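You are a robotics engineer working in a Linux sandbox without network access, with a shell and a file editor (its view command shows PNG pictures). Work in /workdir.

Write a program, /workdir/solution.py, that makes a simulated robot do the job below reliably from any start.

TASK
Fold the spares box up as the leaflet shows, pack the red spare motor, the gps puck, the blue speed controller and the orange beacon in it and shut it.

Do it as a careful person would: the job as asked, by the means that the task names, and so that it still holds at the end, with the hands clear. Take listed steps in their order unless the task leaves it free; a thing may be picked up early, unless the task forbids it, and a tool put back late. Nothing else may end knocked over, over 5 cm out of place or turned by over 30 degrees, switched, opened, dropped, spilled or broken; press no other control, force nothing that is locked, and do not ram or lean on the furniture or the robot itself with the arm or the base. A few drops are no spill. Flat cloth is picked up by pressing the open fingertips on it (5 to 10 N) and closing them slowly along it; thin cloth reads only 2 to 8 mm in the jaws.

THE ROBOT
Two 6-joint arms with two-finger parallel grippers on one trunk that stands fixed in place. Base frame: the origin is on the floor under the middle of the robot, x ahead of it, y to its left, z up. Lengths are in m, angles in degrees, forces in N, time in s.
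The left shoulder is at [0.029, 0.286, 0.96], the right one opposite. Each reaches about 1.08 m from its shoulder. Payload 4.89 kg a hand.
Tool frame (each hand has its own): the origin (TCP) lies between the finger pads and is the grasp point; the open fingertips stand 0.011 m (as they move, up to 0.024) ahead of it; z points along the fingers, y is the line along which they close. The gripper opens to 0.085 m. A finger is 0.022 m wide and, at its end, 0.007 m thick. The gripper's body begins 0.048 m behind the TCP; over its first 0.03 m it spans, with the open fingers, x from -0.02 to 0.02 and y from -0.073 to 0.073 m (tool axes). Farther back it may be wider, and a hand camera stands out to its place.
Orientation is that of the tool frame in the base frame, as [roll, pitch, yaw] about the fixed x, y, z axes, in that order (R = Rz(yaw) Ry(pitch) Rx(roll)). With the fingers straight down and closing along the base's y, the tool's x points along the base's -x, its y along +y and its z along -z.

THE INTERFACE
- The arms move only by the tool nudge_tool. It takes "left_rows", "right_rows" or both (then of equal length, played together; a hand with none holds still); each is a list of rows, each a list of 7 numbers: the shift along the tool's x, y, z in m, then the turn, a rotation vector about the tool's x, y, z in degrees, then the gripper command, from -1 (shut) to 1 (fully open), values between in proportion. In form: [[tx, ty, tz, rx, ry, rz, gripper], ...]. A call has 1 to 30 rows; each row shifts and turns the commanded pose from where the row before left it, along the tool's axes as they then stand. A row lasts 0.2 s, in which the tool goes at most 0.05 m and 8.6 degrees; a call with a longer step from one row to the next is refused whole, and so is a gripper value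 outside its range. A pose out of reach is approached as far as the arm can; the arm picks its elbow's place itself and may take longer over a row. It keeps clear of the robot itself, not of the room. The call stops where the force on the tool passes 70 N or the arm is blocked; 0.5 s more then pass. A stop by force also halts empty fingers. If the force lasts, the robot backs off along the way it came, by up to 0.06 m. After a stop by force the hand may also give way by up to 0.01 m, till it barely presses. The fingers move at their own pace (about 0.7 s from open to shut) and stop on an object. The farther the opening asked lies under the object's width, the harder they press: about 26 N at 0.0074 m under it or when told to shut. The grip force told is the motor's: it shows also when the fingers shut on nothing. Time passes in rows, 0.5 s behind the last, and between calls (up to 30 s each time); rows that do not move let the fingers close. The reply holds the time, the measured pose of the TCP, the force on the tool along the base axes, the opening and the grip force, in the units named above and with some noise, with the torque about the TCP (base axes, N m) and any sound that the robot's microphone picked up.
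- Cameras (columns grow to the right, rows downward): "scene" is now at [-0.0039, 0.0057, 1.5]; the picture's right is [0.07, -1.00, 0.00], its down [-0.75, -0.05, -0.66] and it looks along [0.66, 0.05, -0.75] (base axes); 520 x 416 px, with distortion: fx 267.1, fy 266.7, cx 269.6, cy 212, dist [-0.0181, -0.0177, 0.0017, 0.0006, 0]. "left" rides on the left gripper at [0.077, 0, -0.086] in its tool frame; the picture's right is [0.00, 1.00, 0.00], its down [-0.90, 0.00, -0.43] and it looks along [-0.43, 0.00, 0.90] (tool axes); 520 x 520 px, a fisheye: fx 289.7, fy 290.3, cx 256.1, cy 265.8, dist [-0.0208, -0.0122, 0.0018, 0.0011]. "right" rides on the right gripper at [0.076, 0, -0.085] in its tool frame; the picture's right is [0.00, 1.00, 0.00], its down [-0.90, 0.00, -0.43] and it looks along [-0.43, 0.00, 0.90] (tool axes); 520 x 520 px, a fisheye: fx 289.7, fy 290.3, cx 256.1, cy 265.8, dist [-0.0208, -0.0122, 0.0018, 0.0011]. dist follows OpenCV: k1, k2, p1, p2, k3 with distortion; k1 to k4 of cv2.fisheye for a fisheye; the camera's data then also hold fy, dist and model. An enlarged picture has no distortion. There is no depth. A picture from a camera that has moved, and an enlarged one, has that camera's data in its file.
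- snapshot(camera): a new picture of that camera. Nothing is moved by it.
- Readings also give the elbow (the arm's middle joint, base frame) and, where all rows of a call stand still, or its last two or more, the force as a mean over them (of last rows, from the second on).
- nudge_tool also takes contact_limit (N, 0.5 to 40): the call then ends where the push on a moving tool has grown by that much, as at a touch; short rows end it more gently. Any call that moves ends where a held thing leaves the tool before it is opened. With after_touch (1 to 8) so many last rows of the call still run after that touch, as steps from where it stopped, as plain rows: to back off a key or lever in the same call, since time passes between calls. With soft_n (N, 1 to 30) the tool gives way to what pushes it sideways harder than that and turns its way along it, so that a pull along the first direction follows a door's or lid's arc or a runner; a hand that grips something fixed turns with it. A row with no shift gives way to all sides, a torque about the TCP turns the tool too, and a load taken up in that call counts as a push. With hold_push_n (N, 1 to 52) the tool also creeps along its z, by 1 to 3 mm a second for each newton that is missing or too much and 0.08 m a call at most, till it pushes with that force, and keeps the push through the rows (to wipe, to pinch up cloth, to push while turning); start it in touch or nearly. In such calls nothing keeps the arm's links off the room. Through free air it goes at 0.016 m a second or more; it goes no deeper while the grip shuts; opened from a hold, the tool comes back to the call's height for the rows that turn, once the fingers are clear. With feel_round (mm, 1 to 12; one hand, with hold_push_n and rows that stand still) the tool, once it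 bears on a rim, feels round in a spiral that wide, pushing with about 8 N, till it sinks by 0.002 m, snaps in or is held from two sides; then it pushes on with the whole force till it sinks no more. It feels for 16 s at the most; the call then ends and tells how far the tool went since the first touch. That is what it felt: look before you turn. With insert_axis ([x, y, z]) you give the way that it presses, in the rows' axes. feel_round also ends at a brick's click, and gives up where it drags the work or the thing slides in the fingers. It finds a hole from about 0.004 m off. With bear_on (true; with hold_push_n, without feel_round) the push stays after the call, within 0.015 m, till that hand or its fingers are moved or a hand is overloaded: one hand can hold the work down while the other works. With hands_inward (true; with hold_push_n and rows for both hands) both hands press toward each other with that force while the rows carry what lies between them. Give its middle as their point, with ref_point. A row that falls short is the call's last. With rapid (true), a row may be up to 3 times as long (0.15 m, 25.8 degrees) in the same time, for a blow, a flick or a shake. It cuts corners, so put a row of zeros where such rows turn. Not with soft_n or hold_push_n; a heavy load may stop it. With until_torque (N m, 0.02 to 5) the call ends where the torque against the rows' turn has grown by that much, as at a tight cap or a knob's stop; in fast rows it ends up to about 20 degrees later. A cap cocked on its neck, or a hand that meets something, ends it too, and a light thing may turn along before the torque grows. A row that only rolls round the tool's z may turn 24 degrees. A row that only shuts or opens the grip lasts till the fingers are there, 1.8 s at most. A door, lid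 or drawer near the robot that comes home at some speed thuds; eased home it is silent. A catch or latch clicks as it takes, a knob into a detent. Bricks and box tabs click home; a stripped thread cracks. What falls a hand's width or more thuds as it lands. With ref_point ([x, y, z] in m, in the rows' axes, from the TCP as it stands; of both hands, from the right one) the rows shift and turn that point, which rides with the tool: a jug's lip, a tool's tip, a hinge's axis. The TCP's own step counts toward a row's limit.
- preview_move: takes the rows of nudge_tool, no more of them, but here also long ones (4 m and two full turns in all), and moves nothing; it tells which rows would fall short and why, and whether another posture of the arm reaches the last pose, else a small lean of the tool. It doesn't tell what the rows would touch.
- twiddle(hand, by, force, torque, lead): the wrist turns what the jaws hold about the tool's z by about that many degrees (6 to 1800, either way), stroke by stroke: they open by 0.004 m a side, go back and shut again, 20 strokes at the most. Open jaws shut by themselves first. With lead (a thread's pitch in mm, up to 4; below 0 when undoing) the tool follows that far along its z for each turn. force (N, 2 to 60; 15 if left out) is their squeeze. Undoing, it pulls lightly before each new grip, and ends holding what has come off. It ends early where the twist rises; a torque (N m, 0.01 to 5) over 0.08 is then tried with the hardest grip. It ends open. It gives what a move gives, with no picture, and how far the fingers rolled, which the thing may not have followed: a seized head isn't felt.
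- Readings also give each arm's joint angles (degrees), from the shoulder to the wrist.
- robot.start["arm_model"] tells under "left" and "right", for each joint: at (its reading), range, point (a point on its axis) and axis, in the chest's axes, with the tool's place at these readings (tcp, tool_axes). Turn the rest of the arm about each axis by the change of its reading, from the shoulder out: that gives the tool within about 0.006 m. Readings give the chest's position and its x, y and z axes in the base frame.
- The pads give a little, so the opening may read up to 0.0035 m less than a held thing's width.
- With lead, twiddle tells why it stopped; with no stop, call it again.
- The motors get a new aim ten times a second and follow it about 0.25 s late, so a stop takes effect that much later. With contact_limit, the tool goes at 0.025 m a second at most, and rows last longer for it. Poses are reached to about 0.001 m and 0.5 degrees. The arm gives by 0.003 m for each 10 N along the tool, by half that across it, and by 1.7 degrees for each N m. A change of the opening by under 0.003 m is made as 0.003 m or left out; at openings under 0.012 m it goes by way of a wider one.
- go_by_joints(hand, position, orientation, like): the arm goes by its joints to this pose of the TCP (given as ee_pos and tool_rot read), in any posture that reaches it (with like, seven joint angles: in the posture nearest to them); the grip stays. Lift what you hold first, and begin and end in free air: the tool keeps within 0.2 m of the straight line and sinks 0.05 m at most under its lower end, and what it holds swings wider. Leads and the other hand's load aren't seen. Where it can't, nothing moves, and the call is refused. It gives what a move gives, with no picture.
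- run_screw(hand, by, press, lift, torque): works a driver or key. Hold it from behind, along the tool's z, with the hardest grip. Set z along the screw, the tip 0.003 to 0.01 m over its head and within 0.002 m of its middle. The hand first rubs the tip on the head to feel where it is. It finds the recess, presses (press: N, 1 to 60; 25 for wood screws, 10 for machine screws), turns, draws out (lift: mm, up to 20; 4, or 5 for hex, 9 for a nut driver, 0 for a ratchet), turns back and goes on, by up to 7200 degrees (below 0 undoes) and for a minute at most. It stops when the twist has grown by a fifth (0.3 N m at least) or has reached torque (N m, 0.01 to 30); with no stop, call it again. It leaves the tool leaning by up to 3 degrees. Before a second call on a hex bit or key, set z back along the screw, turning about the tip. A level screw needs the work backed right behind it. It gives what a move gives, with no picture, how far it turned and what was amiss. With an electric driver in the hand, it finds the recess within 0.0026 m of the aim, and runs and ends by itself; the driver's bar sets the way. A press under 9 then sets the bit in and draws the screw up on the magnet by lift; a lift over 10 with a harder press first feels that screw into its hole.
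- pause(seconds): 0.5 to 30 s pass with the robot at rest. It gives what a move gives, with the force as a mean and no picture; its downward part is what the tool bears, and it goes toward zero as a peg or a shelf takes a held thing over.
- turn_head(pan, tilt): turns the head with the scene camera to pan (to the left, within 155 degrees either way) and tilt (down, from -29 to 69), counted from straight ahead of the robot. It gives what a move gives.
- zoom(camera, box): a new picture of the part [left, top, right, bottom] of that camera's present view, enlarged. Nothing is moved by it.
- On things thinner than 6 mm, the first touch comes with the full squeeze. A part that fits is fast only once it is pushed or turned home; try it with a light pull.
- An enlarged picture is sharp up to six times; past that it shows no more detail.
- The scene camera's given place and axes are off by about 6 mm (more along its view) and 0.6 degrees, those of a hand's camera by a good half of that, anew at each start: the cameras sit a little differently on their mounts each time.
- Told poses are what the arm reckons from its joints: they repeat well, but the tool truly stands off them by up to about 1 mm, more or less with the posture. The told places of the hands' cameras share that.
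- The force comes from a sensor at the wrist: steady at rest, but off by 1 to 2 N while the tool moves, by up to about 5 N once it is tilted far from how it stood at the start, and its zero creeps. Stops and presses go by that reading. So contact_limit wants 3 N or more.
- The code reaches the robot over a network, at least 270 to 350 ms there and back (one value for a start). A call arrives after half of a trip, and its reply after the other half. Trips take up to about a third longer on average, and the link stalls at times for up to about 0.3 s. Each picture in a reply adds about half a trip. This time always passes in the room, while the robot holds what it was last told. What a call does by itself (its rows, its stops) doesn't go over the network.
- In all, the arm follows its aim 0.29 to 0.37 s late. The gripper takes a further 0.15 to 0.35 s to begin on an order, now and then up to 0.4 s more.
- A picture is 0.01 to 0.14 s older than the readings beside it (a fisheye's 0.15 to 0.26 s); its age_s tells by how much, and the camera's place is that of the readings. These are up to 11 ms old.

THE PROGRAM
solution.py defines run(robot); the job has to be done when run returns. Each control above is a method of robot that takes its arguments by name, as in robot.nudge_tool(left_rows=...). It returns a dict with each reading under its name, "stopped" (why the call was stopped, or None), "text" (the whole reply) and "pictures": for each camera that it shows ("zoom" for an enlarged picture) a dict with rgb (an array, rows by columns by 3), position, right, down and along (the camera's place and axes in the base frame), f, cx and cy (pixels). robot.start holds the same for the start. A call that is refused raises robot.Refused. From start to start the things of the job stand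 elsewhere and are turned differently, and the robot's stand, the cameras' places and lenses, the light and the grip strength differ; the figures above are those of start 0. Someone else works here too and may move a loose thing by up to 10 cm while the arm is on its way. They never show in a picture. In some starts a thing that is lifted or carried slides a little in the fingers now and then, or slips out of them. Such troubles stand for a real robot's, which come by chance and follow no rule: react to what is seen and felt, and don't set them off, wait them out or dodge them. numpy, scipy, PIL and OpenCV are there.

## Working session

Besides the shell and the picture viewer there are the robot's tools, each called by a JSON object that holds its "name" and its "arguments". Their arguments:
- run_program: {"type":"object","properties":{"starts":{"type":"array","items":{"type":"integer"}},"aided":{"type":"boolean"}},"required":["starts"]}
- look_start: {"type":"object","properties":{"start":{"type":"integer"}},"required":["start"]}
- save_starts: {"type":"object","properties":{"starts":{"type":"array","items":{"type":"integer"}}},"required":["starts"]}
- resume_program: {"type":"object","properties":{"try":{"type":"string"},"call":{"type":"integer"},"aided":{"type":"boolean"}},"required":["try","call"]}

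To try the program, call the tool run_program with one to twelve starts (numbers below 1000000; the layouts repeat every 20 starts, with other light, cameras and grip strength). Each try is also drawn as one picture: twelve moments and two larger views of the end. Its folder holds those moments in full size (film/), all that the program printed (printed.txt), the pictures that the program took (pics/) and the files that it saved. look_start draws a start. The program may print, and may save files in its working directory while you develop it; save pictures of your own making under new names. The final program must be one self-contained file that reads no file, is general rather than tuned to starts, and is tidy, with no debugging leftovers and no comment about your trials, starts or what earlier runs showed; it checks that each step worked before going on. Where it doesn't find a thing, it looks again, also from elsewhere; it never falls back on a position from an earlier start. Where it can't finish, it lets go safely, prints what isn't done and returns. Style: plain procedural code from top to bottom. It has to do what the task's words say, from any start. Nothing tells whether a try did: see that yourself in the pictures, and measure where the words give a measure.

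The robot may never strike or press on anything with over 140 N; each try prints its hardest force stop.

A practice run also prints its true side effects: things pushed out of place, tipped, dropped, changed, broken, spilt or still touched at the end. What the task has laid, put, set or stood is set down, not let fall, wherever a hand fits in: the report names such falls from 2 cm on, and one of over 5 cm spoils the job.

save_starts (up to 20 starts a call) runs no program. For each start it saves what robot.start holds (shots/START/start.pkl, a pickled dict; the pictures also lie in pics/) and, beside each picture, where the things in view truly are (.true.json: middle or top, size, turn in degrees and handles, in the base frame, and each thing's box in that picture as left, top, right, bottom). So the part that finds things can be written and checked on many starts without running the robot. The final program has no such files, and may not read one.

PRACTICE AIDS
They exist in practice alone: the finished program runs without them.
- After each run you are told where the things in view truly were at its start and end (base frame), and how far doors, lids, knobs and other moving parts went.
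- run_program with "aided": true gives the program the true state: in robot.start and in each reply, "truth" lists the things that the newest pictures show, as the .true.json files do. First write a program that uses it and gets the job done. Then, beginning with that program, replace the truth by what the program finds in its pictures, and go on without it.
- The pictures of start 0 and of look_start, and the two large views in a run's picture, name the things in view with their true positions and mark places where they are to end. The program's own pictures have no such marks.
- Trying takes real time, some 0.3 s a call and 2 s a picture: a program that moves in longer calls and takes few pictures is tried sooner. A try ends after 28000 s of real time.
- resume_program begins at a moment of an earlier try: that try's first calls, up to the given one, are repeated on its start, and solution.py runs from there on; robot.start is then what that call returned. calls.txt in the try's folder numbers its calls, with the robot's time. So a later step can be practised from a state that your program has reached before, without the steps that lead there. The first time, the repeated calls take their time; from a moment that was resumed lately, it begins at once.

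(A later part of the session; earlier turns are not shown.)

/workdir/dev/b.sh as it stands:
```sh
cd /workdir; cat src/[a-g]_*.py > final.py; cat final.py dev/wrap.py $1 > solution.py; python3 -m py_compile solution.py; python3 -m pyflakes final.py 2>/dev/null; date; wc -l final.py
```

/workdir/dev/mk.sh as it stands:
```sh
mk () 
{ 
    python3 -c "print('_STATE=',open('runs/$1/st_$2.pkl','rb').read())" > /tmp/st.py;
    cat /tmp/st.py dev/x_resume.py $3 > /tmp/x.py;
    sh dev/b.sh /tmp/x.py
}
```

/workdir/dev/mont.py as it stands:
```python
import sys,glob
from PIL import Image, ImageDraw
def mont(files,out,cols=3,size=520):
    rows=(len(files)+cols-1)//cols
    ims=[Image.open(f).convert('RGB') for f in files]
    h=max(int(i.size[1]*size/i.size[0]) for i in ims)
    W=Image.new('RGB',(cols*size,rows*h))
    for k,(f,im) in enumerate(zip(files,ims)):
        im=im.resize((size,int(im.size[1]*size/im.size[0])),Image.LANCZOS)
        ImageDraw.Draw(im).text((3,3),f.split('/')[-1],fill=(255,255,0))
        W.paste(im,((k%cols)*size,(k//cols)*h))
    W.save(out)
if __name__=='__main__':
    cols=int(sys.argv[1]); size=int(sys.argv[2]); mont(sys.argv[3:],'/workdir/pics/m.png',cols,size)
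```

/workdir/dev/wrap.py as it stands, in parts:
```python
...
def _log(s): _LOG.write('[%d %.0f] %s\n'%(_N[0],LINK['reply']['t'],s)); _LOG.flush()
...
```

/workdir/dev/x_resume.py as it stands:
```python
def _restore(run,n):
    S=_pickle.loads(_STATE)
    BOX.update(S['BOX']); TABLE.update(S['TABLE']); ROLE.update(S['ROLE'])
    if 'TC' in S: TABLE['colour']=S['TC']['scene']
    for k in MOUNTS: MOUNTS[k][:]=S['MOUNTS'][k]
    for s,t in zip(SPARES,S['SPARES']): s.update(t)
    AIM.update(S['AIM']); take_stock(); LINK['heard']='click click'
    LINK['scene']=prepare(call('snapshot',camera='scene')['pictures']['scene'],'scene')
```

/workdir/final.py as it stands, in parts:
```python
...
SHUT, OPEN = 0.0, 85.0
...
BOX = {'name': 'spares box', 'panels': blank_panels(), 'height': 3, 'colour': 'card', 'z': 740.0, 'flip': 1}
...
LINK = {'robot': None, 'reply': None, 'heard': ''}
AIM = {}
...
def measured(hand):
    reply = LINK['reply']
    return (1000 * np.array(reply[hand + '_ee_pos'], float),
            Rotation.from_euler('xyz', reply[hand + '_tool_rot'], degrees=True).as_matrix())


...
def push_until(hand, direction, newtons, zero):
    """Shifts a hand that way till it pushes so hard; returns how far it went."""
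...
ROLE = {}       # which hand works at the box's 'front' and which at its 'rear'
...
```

{"name": "run_program", "arguments": {"starts": [530,514,414], "aided": true}}

```text
start 530: the program ran to its end; ended at 653 s after 290 calls; force stops 0; side effects: none; picture: runs/077_start530/film.png
truly, at the start (base frame, m): spares box middle [0.6, 0.118, 0.741], turned -166.0 degrees; red spare motor middle [0.47, -0.176, 0.751], turned 29.0 degrees; spares box inside top [0.6, 0.117, 0.743], turned -166.0 degrees; gps puck middle [0.548, -0.283, 0.749], turned 141.0 degrees; blue speed controller middle [0.792, 0.065, 0.748], turned 31.0 degrees; orange beacon middle [0.722, 0.332, 0.749], turned -89.0 degrees; spares box lid flap middle [0.67, -0.162, 0.741], turned to 0.0 degrees (shut 90.0, open 0.0); spares box front wall middle [0.575, 0.217, 0.741], turned to -0.0 degrees (shut 90.0, open 0.0); spares box wall top middle [0.568, 0.244, 0.741], turned to -0.0 degrees (shut 90.0, open 0.0); spares box right front ear middle [0.462, 0.19, 0.741], turned to -0.0 degrees (shut 90.0, open 0.0); spares box inner wall middle [0.562, 0.27, 0.741], turned to 0.0 degrees (shut 90.0, open 0.0); spares box right side middle [0.487, 0.09, 0.741], turned to 0.0 degrees (shut 90.0, open 0.0); spares box left front ear middle [0.687, 0.246, 0.741], turned to -0.0 degrees (shut 90.0, open 0.0); spares box lid middle [0.647, -0.073, 0.741], turned to 0.0 degrees (shut 90.0, open 0.0); spares box left side middle [0.712, 0.147, 0.741], turned to 0.0 degrees (shut 90.0, open 0.0); spares box right lid wing middle [0.546, -0.102, 0.741], turned to 0.0 degrees (shut 90.0, open 0.0)
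truly, at the end (base frame, m): spares box middle [0.576, 0.095, 0.741], turned -180.0 degrees; red spare motor middle [0.448, -0.231, 0.751], turned 29.0 degrees; spares box inside top [0.576, 0.093, 0.743], turned -180.0 degrees; gps puck middle [0.639, -0.263, 0.749], turned 146.0 degrees; blue speed controller middle [0.723, -0.247, 0.748], turned 32.0 degrees; orange beacon middle [0.722, 0.332, 0.749], turned -89.0 degrees; spares box lid flap middle [0.576, -0.121, 0.891], turned to 55.5 degrees (shut 90.0, open 0.0); spares box wall top middle [0.576, 0.168, 0.791], turned to 87.5 degrees (shut 90.0, open 0.0); spares box front wall middle [0.576, 0.172, 0.766], turned to 89.4 degrees (shut 90.0, open 0.0); spares box inner wall middle [0.576, 0.164, 0.767], turned to 91.7 degrees (shut 90.0, open 0.0); spares box right lid wing middle [0.493, -0.061, 0.838], turned to 102.2 degrees (shut 90.0, open 0.0); spares box right side middle [0.484, 0.095, 0.766], turned to 89.7 degrees (shut 90.0, open 0.0); spares box lid middle [0.576, -0.071, 0.823], turned to 0.4 degrees (shut 90.0, open 0.0); orange push-on propeller middle [0.607, 0.675, 0.761], turned 0.0 degrees; green push-on propeller middle [0.657, 0.675, 0.761], turned 0.0 degrees; spares box left lid wing middle [0.659, -0.061, 0.838], turned to 101.0 degrees (shut 90.0, open 0.0)
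truly, parts that move: spares box lid flap turns from 90 (shut) to 0 (open) degrees: 0 at the start, 0 to 95.7 on the way, 55.5 at the end; spares box front wall turns from 90 (shut) to 0 (open) degrees: -0 at the start, -0.2 to 90.7 on the way, 89.4 at the end; spares box wall top turns from 90 (shut) to 0 (open) degrees: -0 at the start, -0 to 98.4 on the way, 87.5 at the end; spares box right front ear turns from 90 (shut) to 0 (open) degrees: -0 at the start, -27.9 to 151 on the way, 89.6 at the end; spares box inner wall turns from 90 (shut) to 0 (open) degrees: 0 at the start, 0 to 108.7 on the way, 91.7 at the end; spares box right side turns from 90 (shut) to 0 (open) degrees: 0 at the start, 0 to 146.5 on the way, 89.7 at the end; spares box left front ear turns from 90 (shut) to 0 (open) degrees: -0 at the start, -27.9 to 151 on the way, 89.6 at the end; spares box lid turns from 90 (shut) to 0 (open) degrees: 0 at the start, -0.1 to 0.9 on the way, 0.4 at the end
[289] Stopped: enough. Not done: pack the spares, shut the box.
end t 653.2

start 514: the program ran to its end; ended at 111 s after 64 calls; force stops 0; side effects: none; picture: runs/077_start514/film.png
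truly, at the start (base frame, m): spares box middle [0.47, 0.108, 0.741], turned -164.0 degrees; red spare motor middle [0.415, -0.203, 0.751], turned -156.0 degrees; spares box inside top [0.47, 0.106, 0.743], turned -164.0 degrees; gps puck middle [0.704, -0.019, 0.749], turned -48.0 degrees; blue speed controller middle [0.432, 0.338, 0.748], turned -117.0 degrees; orange beacon middle [0.587, 0.343, 0.749], turned 146.0 degrees; spares box lid middle [0.523, -0.082, 0.741], turned to 0.0 degrees (shut 90.0, open 0.0); spares box lid flap middle [0.548, -0.17, 0.741], turned to 0.0 degrees (shut 90.0, open 0.0); spares box left lid wing middle [0.626, -0.057, 0.741], turned to 0.0 degrees (shut 90.0, open 0.0); spares box back wall middle [0.497, 0.01, 0.741], turned to -0.0 degrees (shut 90.0, open 0.0); spares box right lid wing middle [0.422, -0.114, 0.741], turned to 0.0 degrees (shut 90.0, open 0.0); spares box left back ear middle [0.609, 0.042, 0.741], turned to 0.0 degrees (shut 90.0, open 0.0); spares box right back ear middle [0.385, -0.021, 0.741], turned to 0.0 degrees (shut 90.0, open 0.0); gps mast middle [0.777, 0.667, 0.79], turned 90.0 degrees; spares box left front ear middle [0.554, 0.238, 0.741], turned to -0.0 degrees (shut 90.0, open 0.0); gold thumb nut middle [0.712, 0.665, 0.759], turned 90.0 degrees
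truly, at the end (base frame, m): spares box middle [0.502, 0.065, 0.741], turned -179.0 degrees; red spare motor middle [0.381, -0.239, 0.751], turned -156.0 degrees; spares box inside top [0.502, 0.063, 0.743], turned -179.0 degrees; gps puck middle [0.704, -0.019, 0.749], turned -48.0 degrees; blue speed controller middle [0.432, 0.338, 0.748], turned -117.0 degrees; orange beacon middle [0.587, 0.343, 0.749], turned 146.0 degrees; spares box lid flap middle [0.505, -0.224, 0.742], turned to 0.1 degrees (shut 90.0, open 0.0); spares box inner wall middle [0.501, 0.221, 0.742], turned to -0.0 degrees (shut 90.0, open 0.0); spares box wall top middle [0.501, 0.194, 0.742], turned to -0.0 degrees (shut 90.0, open 0.0); spares box front wall middle [0.501, 0.166, 0.742], turned to 0.0 degrees (shut 90.0, open 0.0); spares box right front ear middle [0.385, 0.166, 0.742], turned to 0.0 degrees (shut 90.0, open 0.0); spares box right lid wing middle [0.398, -0.137, 0.742], turned to 0.1 degrees (shut 90.0, open 0.0); spares box lid middle [0.504, -0.132, 0.742], turned to -0.0 degrees (shut 90.0, open 0.0); spares box left front ear middle [0.617, 0.168, 0.742], turned to 0.0 degrees (shut 90.0, open 0.0); spares box left lid wing middle [0.61, -0.135, 0.742], turned to 0.1 degrees (shut 90.0, open 0.0); orange push-on propeller middle [0.507, 0.725, 0.761], turned 0.0 degrees
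truly, parts that move: spares box lid turns from 90 (shut) to 0 (open) degrees: 0 at the start, -0.1 to 0 on the way, -0 at the end; spares box lid flap turns from 90 (shut) to 0 (open) degrees: 0 at the start, 0 to 0.1 on the way, 0.1 at the end; spares box left lid wing turns from 90 (shut) to 0 (open) degrees: 0 at the start, 0 to 0.1 on the way, 0.1 at the end; spares box back wall turns from 90 (shut) to 0 (open) degrees: -0 at the start, -0 to -0 on the way, 0 at the end; spares box right lid wing turns from 90 (shut) to 0 (open) degrees: 0 at the start, 0 to 0.1 on the way, 0.1 at the end; spares box left back ear turns from 90 (shut) to 0 (open) degrees: 0 at the start, 0 to 0.2 on the way, 0.2 at the end; spares box right back ear turns from 90 (shut) to 0 (open) degrees: 0 at the start, 0 to 0 on the way, 0 at the end; spares box left front ear turns from 90 (shut) to 0 (open) degrees: -0 at the start, -0 to -0 on the way, 0 at the end
[63] Stopped: enough. Not done: fold the tray, fold the lid, pack the spares, shut the box.
end t 110.9

start 414: the program ran to its end; ended at 126 s after 72 calls; force stops 0; side effects: none; picture: runs/077_start414/film.png
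truly, at the start (base frame, m): spares box middle [0.47, 0.108, 0.741], turned -164.0 degrees; red spare motor middle [0.415, -0.203, 0.751], turned -156.0 degrees; spares box inside top [0.47, 0.106, 0.743], turned -164.0 degrees; gps puck middle [0.704, -0.019, 0.749], turned -48.0 degrees; blue speed controller middle [0.432, 0.338, 0.748], turned -117.0 degrees; orange beacon middle [0.587, 0.344, 0.749], turned 146.0 degrees; spares box inner wall middle [0.427, 0.259, 0.741], turned to -0.0 degrees (shut 90.0, open 0.0); spares box lid flap middle [0.548, -0.17, 0.741], turned to 0.0 degrees (shut 90.0, open 0.0); spares box wall top middle [0.435, 0.232, 0.741], turned to -0.0 degrees (shut 90.0, open 0.0); spares box left front ear middle [0.554, 0.238, 0.741], turned to -0.0 degrees (shut 90.0, open 0.0); spares box left lid wing middle [0.626, -0.056, 0.741], turned to 0.0 degrees (shut 90.0, open 0.0); spares box lid middle [0.523, -0.082, 0.741], turned to 0.0 degrees (shut 90.0, open 0.0); spares box front wall middle [0.442, 0.205, 0.741], turned to -0.0 degrees (shut 90.0, open 0.0); spares box right lid wing middle [0.422, -0.113, 0.741], turned to 0.0 degrees (shut 90.0, open 0.0); box leaflet middle [0.868, -0.02, 0.873], turned -89.0 degrees; spares box left back ear middle [0.609, 0.042, 0.741], turned to 0.0 degrees (shut 90.0, open 0.0)
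truly, at the end (base frame, m): spares box middle [0.504, 0.066, 0.742], turned -179.0 degrees; red spare motor middle [0.388, -0.271, 0.751], turned -169.0 degrees; spares box inside top [0.504, 0.064, 0.743], turned -179.0 degrees; gps puck middle [0.704, -0.019, 0.749], turned -48.0 degrees; blue speed controller middle [0.432, 0.338, 0.748], turned -117.0 degrees; orange beacon middle [0.587, 0.344, 0.749], turned 146.0 degrees; spares box inner wall middle [0.502, 0.222, 0.742], turned to -0.0 degrees (shut 90.0, open 0.0); spares box lid flap middle [0.507, -0.223, 0.742], turned to 0.2 degrees (shut 90.0, open 0.0); spares box wall top middle [0.502, 0.195, 0.742], turned to 0.0 degrees (shut 90.0, open 0.0); spares box front wall middle [0.503, 0.167, 0.742], turned to 0.0 degrees (shut 90.0, open 0.0); spares box right front ear middle [0.387, 0.167, 0.742], turned to 0.1 degrees (shut 90.0, open 0.0); spares box right lid wing middle [0.4, -0.136, 0.742], turned to 0.1 degrees (shut 90.0, open 0.0); spares box lid middle [0.506, -0.132, 0.741], turned to 0.0 degrees (shut 90.0, open 0.0); spares box left front ear middle [0.619, 0.169, 0.742], turned to 0.0 degrees (shut 90.0, open 0.0); spares box left lid wing middle [0.611, -0.134, 0.742], turned to 0.1 degrees (shut 90.0, open 0.0); orange push-on propeller middle [0.507, 0.725, 0.761], turned 0.0 degrees
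truly, parts that move: spares box inner wall turns from 90 (shut) to 0 (open) degrees: -0 at the start, -0 to -0 on the way, -0 at the end; spares box lid flap turns from 90 (shut) to 0 (open) degrees: 0 at the start, 0 to 0.2 on the way, 0.2 at the end; spares box wall top turns from 90 (shut) to 0 (open) degrees: -0 at the start, -0 to -0 on the way, 0 at the end; spares box left front ear turns from 90 (shut) to 0 (open) degrees: -0 at the start, -0 to -0 on the way, 0 at the end; spares box left lid wing turns from 90 (shut) to 0 (open) degrees: 0 at the start, 0 to 0.1 on the way, 0.1 at the end; spares box lid turns from 90 (shut) to 0 (open) degrees: 0 at the start, 0 to 0 on the way, 0 at the end; spares box front wall turns from 90 (shut) to 0 (open) degrees: -0 at the start, -0 to -0 on the way, 0 at the end; spares box right lid wing turns from 90 (shut) to 0 (open) degrees: 0 at the start, 0 to 0.1 on the way, 0.1 at the end
[25] While making room: the grip missed the red spare motor.
[71] Stopped: enough. Not done: fold the tray, fold the lid, pack the spares, shut the box.
end t 125.9
```

```bash
cd /workdir; grep -E "push_until|meet_edge|hold_down" runs/077_start530/log.txt | cut -c1-170 | tail -48; echo; grep -E "slide_box|locate|GOAL" runs/077_start514/log.txt | cut -c1-220
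```

```text
[95 190] meet_edge:1053<fold_flap:1070 |l F 8.7,-1.8,43.3 |r -152.2,-0.3,0.8 e -2.5,-0.3,0.3 F -6.4,1.2,0.1 w0
[96 192] push_until:594<meet_edge:1054 |l F 9.1,-1.7,43.5 |r -152.3,-0.5,2.4 e -5.3,-0.5,1.9 F -14.6,-2.1,0.2 w0
[97 194] push_until:594<meet_edge:1054 |l F 9.3,-1.7,43.5 |r -152.2,-0.5,2.4 e -6.7,-0.5,1.9 F -17.4,-0.3,0.6 w0
[98 196] push_until:594<meet_edge:1054 |l F 9.6,-1.6,43.7 |r -152.1,-0.4,2.4 e -7.3,-0.4,1.9 F -20.3,-0.8,0.3 w0
[109 227] hold_down:571<fold_ears:1105 |r -0.8,104.7,6.8 e -0.8,0.3,0.0 F 0.6,-0.3,1.1 w85 True
[110 229] hold_down:575<fold_ears:1105 |r -1.2,104.6,6.0 e -1.2,1.7,10.8 F 3.0,6.8,25.5 w86
[111 231] hold_down:576<fold_ears:1105 |r -1.2,104.6,5.8 e -1.2,1.7,10.6 F 5.4,7.7,34.0 w86
[129 285] hold_down:571<fold_ears:1105 |l -0.5,-104.7,6.4 e -0.5,-0.4,0.0 F -0.4,0.8,2.6 w85 True
[130 286] hold_down:575<fold_ears:1105 |l -0.8,-104.4,5.0 e -0.8,-1.6,10.2 F 6.2,-2.2,28.8 w86
[131 288] hold_down:576<fold_ears:1105 |l -0.9,-104.3,4.9 e -0.9,-1.5,10.1 F 5.3,-2.0,34.1 w86
[149 341] hold_down:571<fold_front:1125 |r 0.6,17.8,8.3 e 0.6,-0.2,0.0 F 0.3,-0.3,2.0 w85 True
[150 342] hold_down:575<fold_front:1125 |r -0.0,17.5,7.4 e -0.0,2.3,11.5 F 3.1,6.1,27.1 w86
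[151 344] hold_down:576<fold_front:1125 |r -0.1,17.4,7.3 e -0.1,2.2,11.4 F 6.1,7.6,37.3 w86
[152 346] rest:506<meet_edge:1050 |l 0.0,-196.9,8.1 e -0.0,0.7,0.1 F -0.0,0.0,0.2 w0 |r F 6.2,7.3,38.5
[153 348] touch_down:581<meet_edge:1052 |l -0.4,-196.2,0.2 e -0.4,1.4,0.0 F -0.1,-0.3,2.1 w0 |r F 5.4,6.8,38.0 True
[154 350] meet_edge:1053<fold_front:1126 |l 0.7,-191.2,0.2 e 0.6,-2.3,-0.0 F 1.0,-9.7,2.7 w0 |r F 5.4,7.1,38.3
[155 352] push_until:594<meet_edge:1054 |l 0.6,-191.1,0.2 e 0.5,-2.9,-0.0 F 1.2,-12.6,2.7 w0 |r F 5.3,7.2,38.3
[172 390] hold_down:571<tuck_inner_wall:1149 |r -0.1,104.6,6.7 e -0.1,0.3,0.0 F 0.0,0.0,2.3 w85 True
[173 392] hold_down:575<tuck_inner_wall:1149 |r -0.2,104.4,5.9 e -0.2,1.4,9.2 F 4.9,4.1,21.7 w86
[174 393] hold_down:576<tuck_inner_wall:1149 |r -0.3,104.3,5.7 e -0.3,1.3,9.0 F 4.4,4.7,28.8 w86
[207 455] hold_down:571<fold_back:1193 |r 0.7,98.8,10.3 e 0.6,-0.7,0.0 F 0.9,-0.5,2.1 w0 True
[208 457] hold_down:575<fold_back:1193 |r 0.3,98.3,10.0 e 0.1,1.6,7.6 F 5.5,5.9,21.4 w0
[209 459] hold_down:576<fold_back:1193 |r 0.3,98.2,10.0 e 0.1,1.6,7.5 F 7.3,6.2,28.5 w0
[212 464] push_until:594<fold_back:1197 |l 1.0,-89.7,6.6 e 0.9,-3.0,0.6 F 0.5,-11.0,1.7 w0 |r F 7.5,6.4,31.1
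[224 494] hold_down:571<fold_flap:1067 |l 55.5,205.7,8.8 e 0.0,0.7,0.0 F -1.5,0.4,1.0 w55 True
[225 495] hold_down:575<fold_flap:1067 |l 54.8,206.3,7.2 e 2.7,1.4,10.9 F 7.7,-1.9,23.8 w59
[226 497] hold_down:576<fold_flap:1067 |l 54.0,206.5,5.7 e 2.0,1.7,9.3 F 7.3,-3.9,37.0 w64
[227 499] rest:506<meet_edge:1050 |l F 7.3,-4.4,40.2 |r -143.7,211.3,7.3 e 0.4,0.2,-0.7 F 0.3,0.2,0.4 w0
[228 502] touch_down:581<meet_edge:1052 |l F 6.9,-4.3,39.8 |r -144.0,211.5,0.5 e 0.1,0.4,0.0 F -0.5,0.2,1.4 w0 True
[229 504] meet_edge:1053<fold_flap:1070 |l F 7.2,-4.4,40.2 |r -138.0,211.6,0.8 e -0.8,0.5,0.3 F -2.8,-0.3,0.3 w0
[230 505] push_until:594<meet_edge:1054 |l F 7.4,-4.4,40.4 |r -137.8,211.6,1.3 e -3.4,0.5,0.8 F -9.6,-0.0,-0.0 w0
[231 507] push_until:594<meet_edge:1054 |l F 7.6,-4.4,40.5 |r -137.7,211.5,2.7 e -6.1,0.4,2.2 F -17.9,-0.8,0.4 w0
[243 541] hold_down:571<fold_flap:1067 |r -24.7,204.6,9.8 e -0.6,-0.4,0.0 F 1.7,1.3,-1.5 w55 True
[244 543] hold_down:575<fold_flap:1067 |r -24.0,204.0,8.4 e -3.5,-1.0,10.5 F 2.2,2.7,24.6 w59
[245 546] hold_down:576<fold_flap:1067 |r -23.3,203.9,7.4 e -2.9,-1.2,9.4 F 6.8,2.3,39.2 w61
[246 548] rest:506<meet_edge:1050 |l 144.7,211.2,9.4 e 0.7,0.1,1.4 F 0.2,0.0,0.5 w0 |r F 7.5,1.8,41.2
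[247 550] touch_down:581<meet_edge:1052 |l 144.5,211.0,0.3 e 0.5,-0.1,0.0 F 1.2,0.6,1.8 w0 |r F 7.7,1.7,40.8 True
[248 552] meet_edge:1053<fold_flap:1070 |l 140.0,211.4,0.1 e 2.8,0.3,-0.2 F 7.5,0.2,3.8 w0 |r F 7.0,1.8,40.7
[249 554] push_until:594<meet_edge:1054 |l 139.9,211.4,0.2 e 5.5,0.3,-0.1 F 15.5,-0.0,5.3 w0 |r F 6.4,1.9,40.3
[250 556] push_until:594<meet_edge:1054 |l 139.7,211.4,0.2 e 6.7,0.3,-0.1 F 18.6,-0.3,5.8 w0 |r F 6.2,1.8,40.1
[262 588] hold_down:571<fold_flap:1067 |l 0.5,151.1,5.2 e 0.4,0.4,0.0 F 0.3,0.3,1.7 w55 True
[263 590] hold_down:575<fold_flap:1067 |l -0.6,151.5,3.0 e -0.7,-0.6,12.0 F 3.4,-5.7,26.8 w60
[264 592] hold_down:576<fold_flap:1067 |l -0.7,151.6,1.3 e -0.9,-0.4,10.3 F 5.8,-6.9,38.3 w64
[265 595] rest:506<meet_edge:1050 |l F 6.4,-7.0,41.1 |r -0.0,325.2,8.4 e -0.0,0.1,0.4 F 0.1,0.4,0.3 w0
[266 597] touch_down:581<meet_edge:1052 |l F 6.4,-6.6,41.2 |r -0.1,325.2,0.4 e -0.1,0.1,0.0 F 0.5,1.4,1.9 w0 True
[267 599] meet_edge:1053<fold_flap:1070 |l F 6.3,-6.8,41.0 |r -0.0,320.2,0.5 e -0.0,2.0,0.1 F 1.6,5.1,2.5 w0
[268 601] push_until:594<meet_edge:1054 |l F 6.3,-7.1,41.0 |r -0.0,320.1,0.6 e -0.0,4.8,0.2 F 1.8,13.2,3.3 w0
[269 602] push_until:594<meet_edge:1054 |l F 6.3,-7.4,41.0 |r -0.0,320.1,0.7 e -0.0,6.7,0.3 F 1.7,19.8,3.6 w0

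[6 8] locate at 471,107,-165.0 z754.8 ERR -1.0,1.4 max 2.1
[17 31] locate at 471,108,-164.3 z740.2 ERR -1.3,0.1 max 1.7
[19 33] GOAL 505 65 ['red']
[32 59] locate at 471,108,-164.3 z740.2 ERR -0.9,0.3 max 1.3
[34 64] locate at 471,108,-164.3 z740.2 ERR -0.7,0.1 max 1.4
[35 66] approach:688<slide_box:996 |l 0.9,-20.0,10.6 e 0.8,0.0,0.6 F 0.1,-0.9,0.6 w0 |r -1.3,246.7,9.6 e -1.4,1.6,-0.4 F 0.6,0.3,0.8 w0
[36 68] slide_box:997<make_room:1029 |l 0.7,-19.7,2.9 e 0.7,0.3,2.4 F 0.1,-1.3,6.5 w0 |r -1.0,246.4,2.5 e -1.0,1.4,2.0 F 1.9,0.3,8.3 w0
[37 71] slide_box:1004<make_room:1029 |l -39.0,42.8,2.9 e 1.0,-0.4,2.4 F 2.2,-3.1,6.5 w0 |r 69.5,284.8,2.6 e -1.1,0.6,2.1 F -2.6,-2.2,5.6 w0
[38 73] slide_box:1007<make_room:1029 |l -39.2,43.1,71.5 e 0.9,-0.2,1.0 F 0.1,-0.5,0.5 w0 |r 70.5,285.4,70.6 e -0.2,1.2,0.1 F 0.8,-0.1,0.0 w0
[40 73] locate at 484,78,-173.6 z740.2 ERR -0.9,-0.5 max 1.1
[42 76] locate at 484,77,-173.6 z740.2 ERR -1.0,-0.4 max 1.2
[43 78] approach:688<slide_box:996 |l -0.3,-19.6,9.3 e -0.3,0.3,-0.7 F 0.3,-0.4,0.7 w0 |r -0.3,244.9,10.1 e -0.3,-0.1,0.1 F 0.5,0.1,0.4 w0
[44 79] slide_box:997<make_room:1029 |l -0.7,-19.4,3.0 e -0.6,0.5,2.5 F 1.8,-1.7,7.9 w0 |r -0.2,244.9,2.3 e -0.2,-0.1,1.8 F 1.8,0.1,6.8 w0
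[45 82] slide_box:1004<make_room:1029 |l -34.9,2.6,3.1 e 0.0,0.6,2.6 F 2.3,-1.0,3.8 w0 |r 20.0,260.3,2.5 e -0.5,-0.8,2.0 F -1.6,-1.9,5.0 w0
[46 84] slide_box:1007<make_room:1029 |l -35.0,2.4,71.7 e 0.0,0.4,1.2 F 1.0,-0.1,0.8 w0 |r 20.1,260.8,70.5 e -0.5,-0.3,-0.0 F 0.7,0.3,0.1 w0
[48 84] locate at 495,65,-178.9 z740.2 ERR -0.8,-0.5 max 1.0
[50 87] locate at 496,65,-178.9 z740.2 ERR -1.0,-0.3 max 1.2
[51 89] approach:688<slide_box:996 |l -0.0,-20.2,10.1 e -0.2,-0.2,0.1 F 0.4,-0.4,-0.3 w0 |r 0.6,245.0,9.6 e 0.4,0.0,-0.4 F 0.7,-0.0,0.0 w0
[52 90] slide_box:997<make_room:1029 |l -0.1,-20.2,2.8 e -0.2,-0.2,2.3 F 2.1,-0.9,7.5 w0 |r 0.7,244.9,2.5 e 0.5,-0.1,2.0 F 2.2,0.4,6.1 w0
[53 92] slide_box:1004<make_room:1029 |l -14.0,-19.7,3.0 e 0.6,-0.1,2.5 F 2.8,-0.7,7.4 w0 |r -4.9,245.2,2.7 e 0.2,-0.0,2.2 F 2.5,0.1,5.0 w0
[54 94] slide_box:1007<make_room:1029 |l -14.7,-20.0,71.1 e -0.1,-0.4,0.6 F 0.5,-0.1,0.0 w0 |r -4.8,245.0,70.1 e 0.3,-0.2,-0.4 F 1.0,0.4,-0.2 w0
[56 94] locate at 503,65,-179.4 z740.2 ERR -0.5,-0.3 max 1.1
```

```bash
cd /workdir; ls runs/077_start530/st_* | tail -12 | tr '\n' ' '; cat > /tmp/x2.py <<'EOF'

def run(robot):
    LINK.update(robot=robot, reply=robot.start)
    S=_pickle.loads(_STATE); BOX.update(S['BOX']); ROLE.update(S['ROLE']); AIM.update(S['AIM'])
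    AIM['left']=(*measured('left'),55.0); AIM['right']=(*measured('right'),SHUT)
    _log(robot.start['text'])
    global call
    c0=call
    def call(control,**a):
        r=c0(control,**a); _log(' / '.join(l for l in r['text'].splitlines() if 'joint' not in l and 'elbow' not in l and 'chest' not in l)); return r
    try:
        _log('went %s'%push_until('right',np.array([0,-1,0]),20,np.zeros(3)))
    except Trouble as e: _log('TROUBLE %s'%e)
    call('zoom',camera='scene',box=[200,130,380,274]); call('snapshot',camera='right'); call('snapshot',camera='left')
EOF
. dev/mk.sh; mk 077_start530 260 /tmp/x2.py
```

```text
runs/077_start530/st_241.pkl runs/077_start530/st_256.pkl runs/077_start530/st_257.pkl runs/077_start530/st_258.pkl runs/077_start530/st_260.pkl runs/077_start530/st_275.pkl runs/077_start530/st_276.pkl runs/077_start530/st_277.pkl runs/077_start530/st_279.pkl runs/077_start530/st_287.pkl runs/077_start530/st_288.pkl runs/077_start530/st_289.pkl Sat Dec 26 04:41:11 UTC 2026
1441 final.py
```

{"name": "resume_program", "arguments": {"try": "076_start530", "call": 265, "aided": true}}

```text
start 530: the program ran to its end; ended at 605 s after 9 calls; force stops 0; side effects: spares box lid is still touched; spares box flap is still touched; picture: runs/078_start530/film.png
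truly, at the start (base frame, m): spares box middle [0.6, 0.118, 0.741], turned -166.0 degrees; red spare motor middle [0.47, -0.176, 0.751], turned 29.0 degrees; spares box inside top [0.6, 0.117, 0.743], turned -166.0 degrees; gps puck middle [0.548, -0.283, 0.749], turned 141.0 degrees; blue speed controller middle [0.792, 0.065, 0.748], turned 31.0 degrees; orange beacon middle [0.722, 0.332, 0.749], turned -89.0 degrees; spares box lid flap middle [0.67, -0.162, 0.741], turned to 0.0 degrees (shut 90.0, open 0.0); spares box front wall middle [0.575, 0.217, 0.741], turned to -0.0 degrees (shut 90.0, open 0.0); spares box wall top middle [0.568, 0.244, 0.741], turned to -0.0 degrees (shut 90.0, open 0.0); spares box right front ear middle [0.462, 0.19, 0.741], turned to -0.0 degrees (shut 90.0, open 0.0); spares box inner wall middle [0.562, 0.27, 0.741], turned to 0.0 degrees (shut 90.0, open 0.0); spares box right side middle [0.487, 0.09, 0.741], turned to 0.0 degrees (shut 90.0, open 0.0); spares box left front ear middle [0.687, 0.246, 0.741], turned to -0.0 degrees (shut 90.0, open 0.0); spares box lid middle [0.647, -0.073, 0.741], turned to 0.0 degrees (shut 90.0, open 0.0); spares box left side middle [0.712, 0.147, 0.741], turned to 0.0 degrees (shut 90.0, open 0.0); spares box right lid wing middle [0.546, -0.102, 0.741], turned to 0.0 degrees (shut 90.0, open 0.0)
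truly, at the end (base frame, m): spares box middle [0.577, 0.081, 0.79], turned 179.0 degrees; red spare motor middle [0.448, -0.231, 0.751], turned 29.0 degrees; gps puck middle [0.548, -0.283, 0.749], turned 141.0 degrees; blue speed controller middle [0.72, -0.246, 0.748], turned 32.0 degrees; spares box lid flap middle [0.574, -0.19, 0.742], turned to 0.3 degrees (shut 90.0, open 0.0); spares box lid middle [0.575, -0.099, 0.741], turned to 0.1 degrees (shut 90.0, open 0.0); spares box back wall middle [0.576, -0.003, 0.741], turned to 39.2 degrees (shut 90.0, open 0.0); spares box left back ear middle [0.64, 0.007, 0.762], turned to 86.7 degrees (shut 90.0, open 0.0); spares box right back ear middle [0.512, 0.008, 0.762], turned to 86.3 degrees (shut 90.0, open 0.0); spares box left lid wing middle [0.659, -0.103, 0.76], turned to 101.0 degrees (shut 90.0, open 0.0); spares box right lid wing middle [0.492, -0.101, 0.76], turned to 100.9 degrees (shut 90.0, open 0.0); spares box left side middle [0.669, 0.064, 0.809], turned to 89.8 degrees (shut 90.0, open 0.0); spares box right side middle [0.485, 0.067, 0.809], turned to 89.8 degrees (shut 90.0, open 0.0); spares box wall top middle [0.577, 0.107, 0.875], turned to 87.7 degrees (shut 90.0, open 0.0); spares box front wall middle [0.578, 0.125, 0.858], turned to 89.4 degrees (shut 90.0, open 0.0); box leaflet middle [0.94, 0.029, 0.873], turned -92.0 degrees
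truly, parts that move: spares box lid flap turns from 90 (shut) to 0 (open) degrees: 0 at the start, 0 to 0.3 on the way, 0.3 at the end; spares box front wall turns from 90 (shut) to 0 (open) degrees: -0 at the start, -0.2 to 90.6 on the way, 89.4 at the end; spares box wall top turns from 90 (shut) to 0 (open) degrees: -0 at the start, -0 to 98.4 on the way, 87.7 at the end; spares box right front ear turns from 90 (shut) to 0 (open) degrees: -0 at the start, -27.9 to 149.4 on the way, 89.6 at the end; spares box inner wall turns from 90 (shut) to 0 (open) degrees: 0 at the start, 0 to 108.4 on the way, 91.4 at the end; spares box right side turns from 90 (shut) to 0 (open) degrees: 0 at the start, 0 to 146.7 on the way, 89.8 at the end; spares box left front ear turns from 90 (shut) to 0 (open) degrees: -0 at the start, -27.9 to 150.3 on the way, 89.6 at the end; spares box lid turns from 90 (shut) to 0 (open) degrees: 0 at the start, -0.1 to 0.8 on the way, 0.1 at the end
```

```bash
cd /workdir; cut -c1-700 runs/078_start530/log.txt; ls runs/078_start530/pics
```

```text
[0 591] t: 591.4
left_ee_pos: [0.5773, -0.0543, 0.7604]
left_tool_rot: [-179.8, 9.7, 89.8]
left_contact_force: [-7.5, 6.7, 41.7]
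left_mean force: [-7.52, 7.31, 41.55]
left_still pressing with: 42
left_torque: [0.53, 0.53, 0.03]
left_gripper_width: 0.0648
left_gripper_force: 18.6
left_joint angles: [28.4, 42.9, 0.0, 92.8, 140.2, 81.3, -61.5]
left_elbow: [0.311, 0.2759, 1.271]
right_ee_pos: [0.5758, -0.2256, 0.7641]
right_tool_rot: [-180.0, -0.5, -90.4]
right_contact_force: [0.1, -7.2, 1.9]
right_mean force: [0.2, -7.09, 1.69]
right_torque: [-0.01, -0.09, 0.0]
right_gripper_width: 0.0
right_gripper_force: 12.2
right_joint angles: [6.8, 30.0, 0.0, 115.2, 145.2, 90.4, -82.9]
right_elbow: [0.27, -0.3879, 1.328]
right joints allow a turn about the tool's z of: [250.0, -90.0]
chest position: [-0.0008, 0.0002, 0.9601]
chest axes: [[1.0, 0.0, 0.0009], [0.0, 1.0, -0.0001], [-0.0009, 0.0001, 1.0]]
head pan, tilt: [-0.1, 50.0]
[1 593] t: 593.3 / left_ee_pos: [0.5772, -0.0543, 0.7604] / left_tool_rot: [-179.9, 9.7, 89.8] / left_contact_force: [-7.5, 7.9, 41.5] / left_mean force: [-7.44, 7.7, 41.5] / left_still pressing with: 42 / left_torque: [0.43, 0.51, 0.02] / left_gripper_width: 0.0648 / left_gripper_force: 19.0 / right_ee_pos: [0.5759, -0.2253, 0.7642] / right_tool_rot: [179.9, -0.9, -90.4] / right_contact_force: [-1.8, -15.8, 2.9] / right_mean force: [-1.95, -15.76, 2.86] / right_torque: [-0.22, -0.04, 0.02] / right_gripper_width: 0.0 / right_gripper_force: 12.1 / head pan, tilt: [-0.1, 50.0]
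[1 593] push_until:594<run:1543 |l F 7.4,-7.7,41.5 |r 1.3,319.3,0.6 e -0.1,2.7,0.1 F 2.0,15.8,2.9 w0
[2 595] t: 595.0 / left_ee_pos: [0.5772, -0.0543, 0.7602] / left_tool_rot: [-179.9, 9.7, 89.8] / left_contact_force: [-7.6, 7.9, 40.9] / left_mean force: [-7.4, 7.88, 41.23] / left_still pressing with: 42 / left_torque: [0.44, 0.47, 0.02] / left_gripper_width: 0.0651 / left_gripper_force: 18.1 / right_ee_pos: [0.5759, -0.2251, 0.7643] / right_tool_rot: [179.9, -1.3, -90.5] / right_contact_force: [-1.9, -22.3, 3.5] / right_mean force: [-2.0, -22.17, 3.29] / right_torque: [-0.35, -0.03, 0.02] / right_gripper_width: 0.0 / right_gripper_force: 12.1 / head pan, tilt: [-0.1, 50.0]
[2 595] push_until:594<run:1543 |l F 7.4,-7.9,41.2 |r 1.3,319.3,0.7 e -0.1,3.8,0.2 F 2.1,22.2,3.3 w0
[3 597] t: 597.4 / left_ee_pos: [0.5776, -0.0567, 0.7428] / left_tool_rot: [179.6, 10.0, 89.7] / left_contact_force: [-4.3, -1.2, 30.2] / left_mean force: [-4.94, 2.55, 32.04] / left_still pressing with: 42 / left_torque: [0.4, 0.15, 0.1] / left_gripper_width: 0.0881 / left_gripper_force: 5.4 / right_ee_pos: [0.5762, -0.2244, 0.7643] / right_tool_rot: [-180.0, -0.9, -90.5] / right_contact_force: [0.2, -15.5, 2.8] / right_mean force: [-1.14, -17.71, 3.01] / right_torque: [-0.2, -0.07, -0.01] / right_gripper_width: 0.0 / right_gripper_force: 11.6 / head pan, tilt: [-0.1, 50.0]
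[3 597] push_until:594<run:1543 |l F 4.9,-2.6,32.0 |r 1.0,318.4,0.7 e -0.4,2.4,0.2 F 1.2,17.7,3.0 w0
[4 599] t: 599.2 / left_ee_pos: [0.5766, -0.0566, 0.7383] / left_tool_rot: [179.6, 10.1, 89.7] / left_contact_force: [-4.6, -0.6, 26.0] / left_mean force: [-4.65, -0.71, 26.23] / left_still pressing with: 42 / left_torque: [0.23, 0.17, 0.06] / left_gripper_width: 0.0881 / left_gripper_force: 1.6 / right_ee_pos: [0.5764, -0.2233, 0.7643] / right_tool_rot: [-180.0, -0.9, -90.4] / right_contact_force: [0.6, -15.1, 2.5] / right_mean force: [0.29, -14.94, 2.68] / right_torque: [-0.12, -0.06, -0.01] / right_gripper_width: 0.0 / right_gripper_force: 11.6 / head pan, tilt: [-0.1, 50.0]
[4 599] push_until:594<run:1543 |l F 4.7,0.7,26.2 |r 0.8,317.3,0.7 e -0.6,2.0,0.2 F -0.2,14.9,2.7 w0
[5 601] t: 601.0 / left_ee_pos: [0.577, -0.0558, 0.7379] / left_tool_rot: [179.6, 10.1, 89.7] / left_contact_force: [-4.3, 1.3, 24.9] / left_mean force: [-4.13, 1.51, 25.01] / left_still pressing with: 42 / left_torque: [0.27, 0.11, 0.05] / left_gripper_width: 0.0881 / left_gripper_force: 0.5 / right_ee_pos: [0.5764, -0.2224, 0.7642] / right_tool_rot: [-180.0, -1.0, -90.4] / right_contact_force: [0.2, -16.6, 3.1] / right_mean force: [0.3, -16.55, 2.97] / right_torque: [-0.19, -0.15, -0.01] / right_gripper_width: 0.0 / right_gripper_force: 12.0 / head pan, tilt: [-0.1, 50.0]
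[5 601] push_until:594<run:1543 |l F 4.1,-1.5,25.0 |r 0.8,316.5,0.6 e -0.6,2.7,0.1 F -0.3,16.6,3.0 w0
[6 603] t: 602.8 / left_ee_pos: [0.5772, -0.0553, 0.7374] / left_tool_rot: [179.6, 10.1, 89.7] / left_contact_force: [-3.8, 2.8, 23.7] / left_mean force: [-3.75, 2.78, 23.85] / left_still pressing with: 42 / left_torque: [0.2, 0.07, 0.02] / left_gripper_width: 0.0881 / left_gripper_force: 0.3 / right_ee_pos: [0.5765, -0.2217, 0.7642] / right_tool_rot: [-180.0, -1.0, -90.4] / right_contact_force: [0.0, -17.3, 3.4] / right_mean force: [0.33, -17.54, 3.32] / right_torque: [-0.26, -0.16, -0.01] / right_gripper_width: 0.0 / right_gripper_force: 12.4 / head pan, tilt: [-0.1, 50.0]
[6 603] push_until:594<run:1543 |l F 3.7,-2.8,23.8 |r 0.6,315.8,0.6 e -0.7,3.0,0.1 F -0.3,17.5,3.3 w0
[6 603] TROUBLE the card did not stand against the finger
[7 603] 2.87 times; it has an f, cx and cy of its own
[8 603] taken
[9 603] taken
319_zoom.json
319_zoom.png
320_right.json
320_right.png
321_left.json
321_left.png
```

```bash
cd /workdir; cat > /tmp/x3.py <<'EOF'

def run(robot):
    LINK.update(robot=robot, reply=robot.start)
    _log(robot.start['text'])
    call('zoom',camera='scene',box=[150,130,380,314]); call('snapshot',camera='right'); call('snapshot',camera='left')
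EOF
sh dev/b.sh /tmp/x3.py
```

```text
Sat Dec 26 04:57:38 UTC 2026
1441 final.py
```

{"name": "resume_program", "arguments": {"try": "076_start514", "call": 37, "aided": true}}

```text
start 514: the program ran to its end; ended at 73 s after 3 calls; force stops 1, the hardest at 70 N; side effects: spares box is still touched; spares box lid is still touched; picture: runs/079_start514/film.png
truly, at the start (base frame, m): spares box middle [0.47, 0.108, 0.741], turned -164.0 degrees; red spare motor middle [0.415, -0.203, 0.751], turned -156.0 degrees; spares box inside top [0.47, 0.106, 0.743], turned -164.0 degrees; gps puck middle [0.704, -0.019, 0.749], turned -48.0 degrees; blue speed controller middle [0.432, 0.338, 0.748], turned -117.0 degrees; orange beacon middle [0.587, 0.343, 0.749], turned 146.0 degrees; spares box lid middle [0.523, -0.082, 0.741], turned to 0.0 degrees (shut 90.0, open 0.0); spares box lid flap middle [0.548, -0.17, 0.741], turned to 0.0 degrees (shut 90.0, open 0.0); spares box left lid wing middle [0.626, -0.057, 0.741], turned to 0.0 degrees (shut 90.0, open 0.0); spares box back wall middle [0.497, 0.01, 0.741], turned to -0.0 degrees (shut 90.0, open 0.0); spares box right lid wing middle [0.422, -0.114, 0.741], turned to 0.0 degrees (shut 90.0, open 0.0); spares box left back ear middle [0.609, 0.042, 0.741], turned to 0.0 degrees (shut 90.0, open 0.0); spares box right back ear middle [0.385, -0.021, 0.741], turned to 0.0 degrees (shut 90.0, open 0.0); gps mast middle [0.777, 0.667, 0.79], turned 90.0 degrees; spares box left front ear middle [0.554, 0.238, 0.741], turned to -0.0 degrees (shut 90.0, open 0.0); gold thumb nut middle [0.712, 0.665, 0.759], turned 90.0 degrees
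truly, at the end (base frame, m): spares box middle [0.481, 0.077, 0.741], turned -174.0 degrees; red spare motor middle [0.381, -0.239, 0.751], turned -156.0 degrees; spares box inside top [0.481, 0.075, 0.743], turned -174.0 degrees; gps puck middle [0.704, -0.019, 0.749], turned -48.0 degrees; blue speed controller middle [0.432, 0.338, 0.748], turned -117.0 degrees; orange beacon middle [0.587, 0.343, 0.749], turned 146.0 degrees; spares box lid flap middle [0.51, -0.21, 0.742], turned to 0.1 degrees (shut 90.0, open 0.0); spares box lid middle [0.501, -0.119, 0.741], turned to -0.0 degrees (shut 90.0, open 0.0); spares box left side middle [0.597, 0.089, 0.742], turned to 0.1 degrees (shut 90.0, open 0.0); spares box right lid wing middle [0.396, -0.133, 0.742], turned to 0.1 degrees (shut 90.0, open 0.0); spares box front wall middle [0.471, 0.178, 0.742], turned to 0.0 degrees (shut 90.0, open 0.0); spares box back wall middle [0.491, -0.024, 0.741], turned to 0.0 degrees (shut 90.0, open 0.0); spares box left front ear middle [0.586, 0.19, 0.742], turned to 0.0 degrees (shut 90.0, open 0.0); spares box wall top middle [0.468, 0.205, 0.742], turned to -0.0 degrees (shut 90.0, open 0.0); spares box left back ear middle [0.606, -0.012, 0.742], turned to 0.1 degrees (shut 90.0, open 0.0); spares box left lid wing middle [0.606, -0.112, 0.742], turned to 0.1 degrees (shut 90.0, open 0.0)
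truly, parts that move: spares box lid turns from 90 (shut) to 0 (open) degrees: 0 at the start, 0 to 0 on the way, -0 at the end; spares box lid flap turns from 90 (shut) to 0 (open) degrees: 0 at the start, 0 to 0.1 on the way, 0.1 at the end; spares box left lid wing turns from 90 (shut) to 0 (open) degrees: 0 at the start, 0 to 0.1 on the way, 0.1 at the end; spares box back wall turns from 90 (shut) to 0 (open) degrees: -0 at the start, -0 to -0 on the way, 0 at the end; spares box right lid wing turns from 90 (shut) to 0 (open) degrees: 0 at the start, 0 to 0.1 on the way, 0.1 at the end; spares box left back ear turns from 90 (shut) to 0 (open) degrees: 0 at the start, 0 to 0.1 on the way, 0.1 at the end; spares box right back ear turns from 90 (shut) to 0 (open) degrees: 0 at the start, 0 to 0 on the way, 0 at the end; spares box left front ear turns from 90 (shut) to 0 (open) degrees: -0 at the start, -0 to -0 on the way, 0 at the end
```

```bash
cd /workdir; cat runs/079_start514/log.txt; python3 dev/mont.py 3 520 runs/079_start514/pics/*.png
```

```text
[0 71] t: 70.8
left_ee_pos: [0.5139, 0.0828, 0.767]
left_tool_rot: [-179.7, -0.1, 95.0]
left_contact_force: [-0.6, 1.1, 2.3]
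left_torque: [-0.02, -0.06, 0.01]
left_gripper_width: 0.0
left_gripper_force: 23.7
left_joint angles: [22.8, 30.8, 0.0, 112.8, 143.3, 89.9, -62.1]
left_elbow: [0.2578, 0.3288, 1.3251]
right_ee_pos: [0.4869, -0.1795, 0.7668]
right_tool_rot: [-179.8, 0.0, -85.0]
right_contact_force: [-0.7, -0.1, 0.2]
right_torque: [0.02, -0.12, 0.0]
right_gripper_width: 0.0
right_gripper_force: 24.3
right_joint angles: [13.6, 24.2, 0.0, 125.7, 150.1, 90.1, -81.5]
right_elbow: [0.228, -0.372, 1.348]
left joints allow a turn about the tool's z of: [110.0, -230.0]
right joints allow a turn about the tool's z of: [250.0, -90.0]
chest position: [-0.0, -0.0001, 0.9601]
chest axes: [[1.0, -0.0001, 0.0001], [0.0001, 1.0, 0.0], [-0.0001, 0.0, 1.0]]
head pan, tilt: [0.1, 50.0]
stops so far: 1, the hardest at 70 N
stopped in row 10 (left hand): the force on the tool passed its limit at 70 N (the readings are from after the stop); the commanded pose is now the measured one
```

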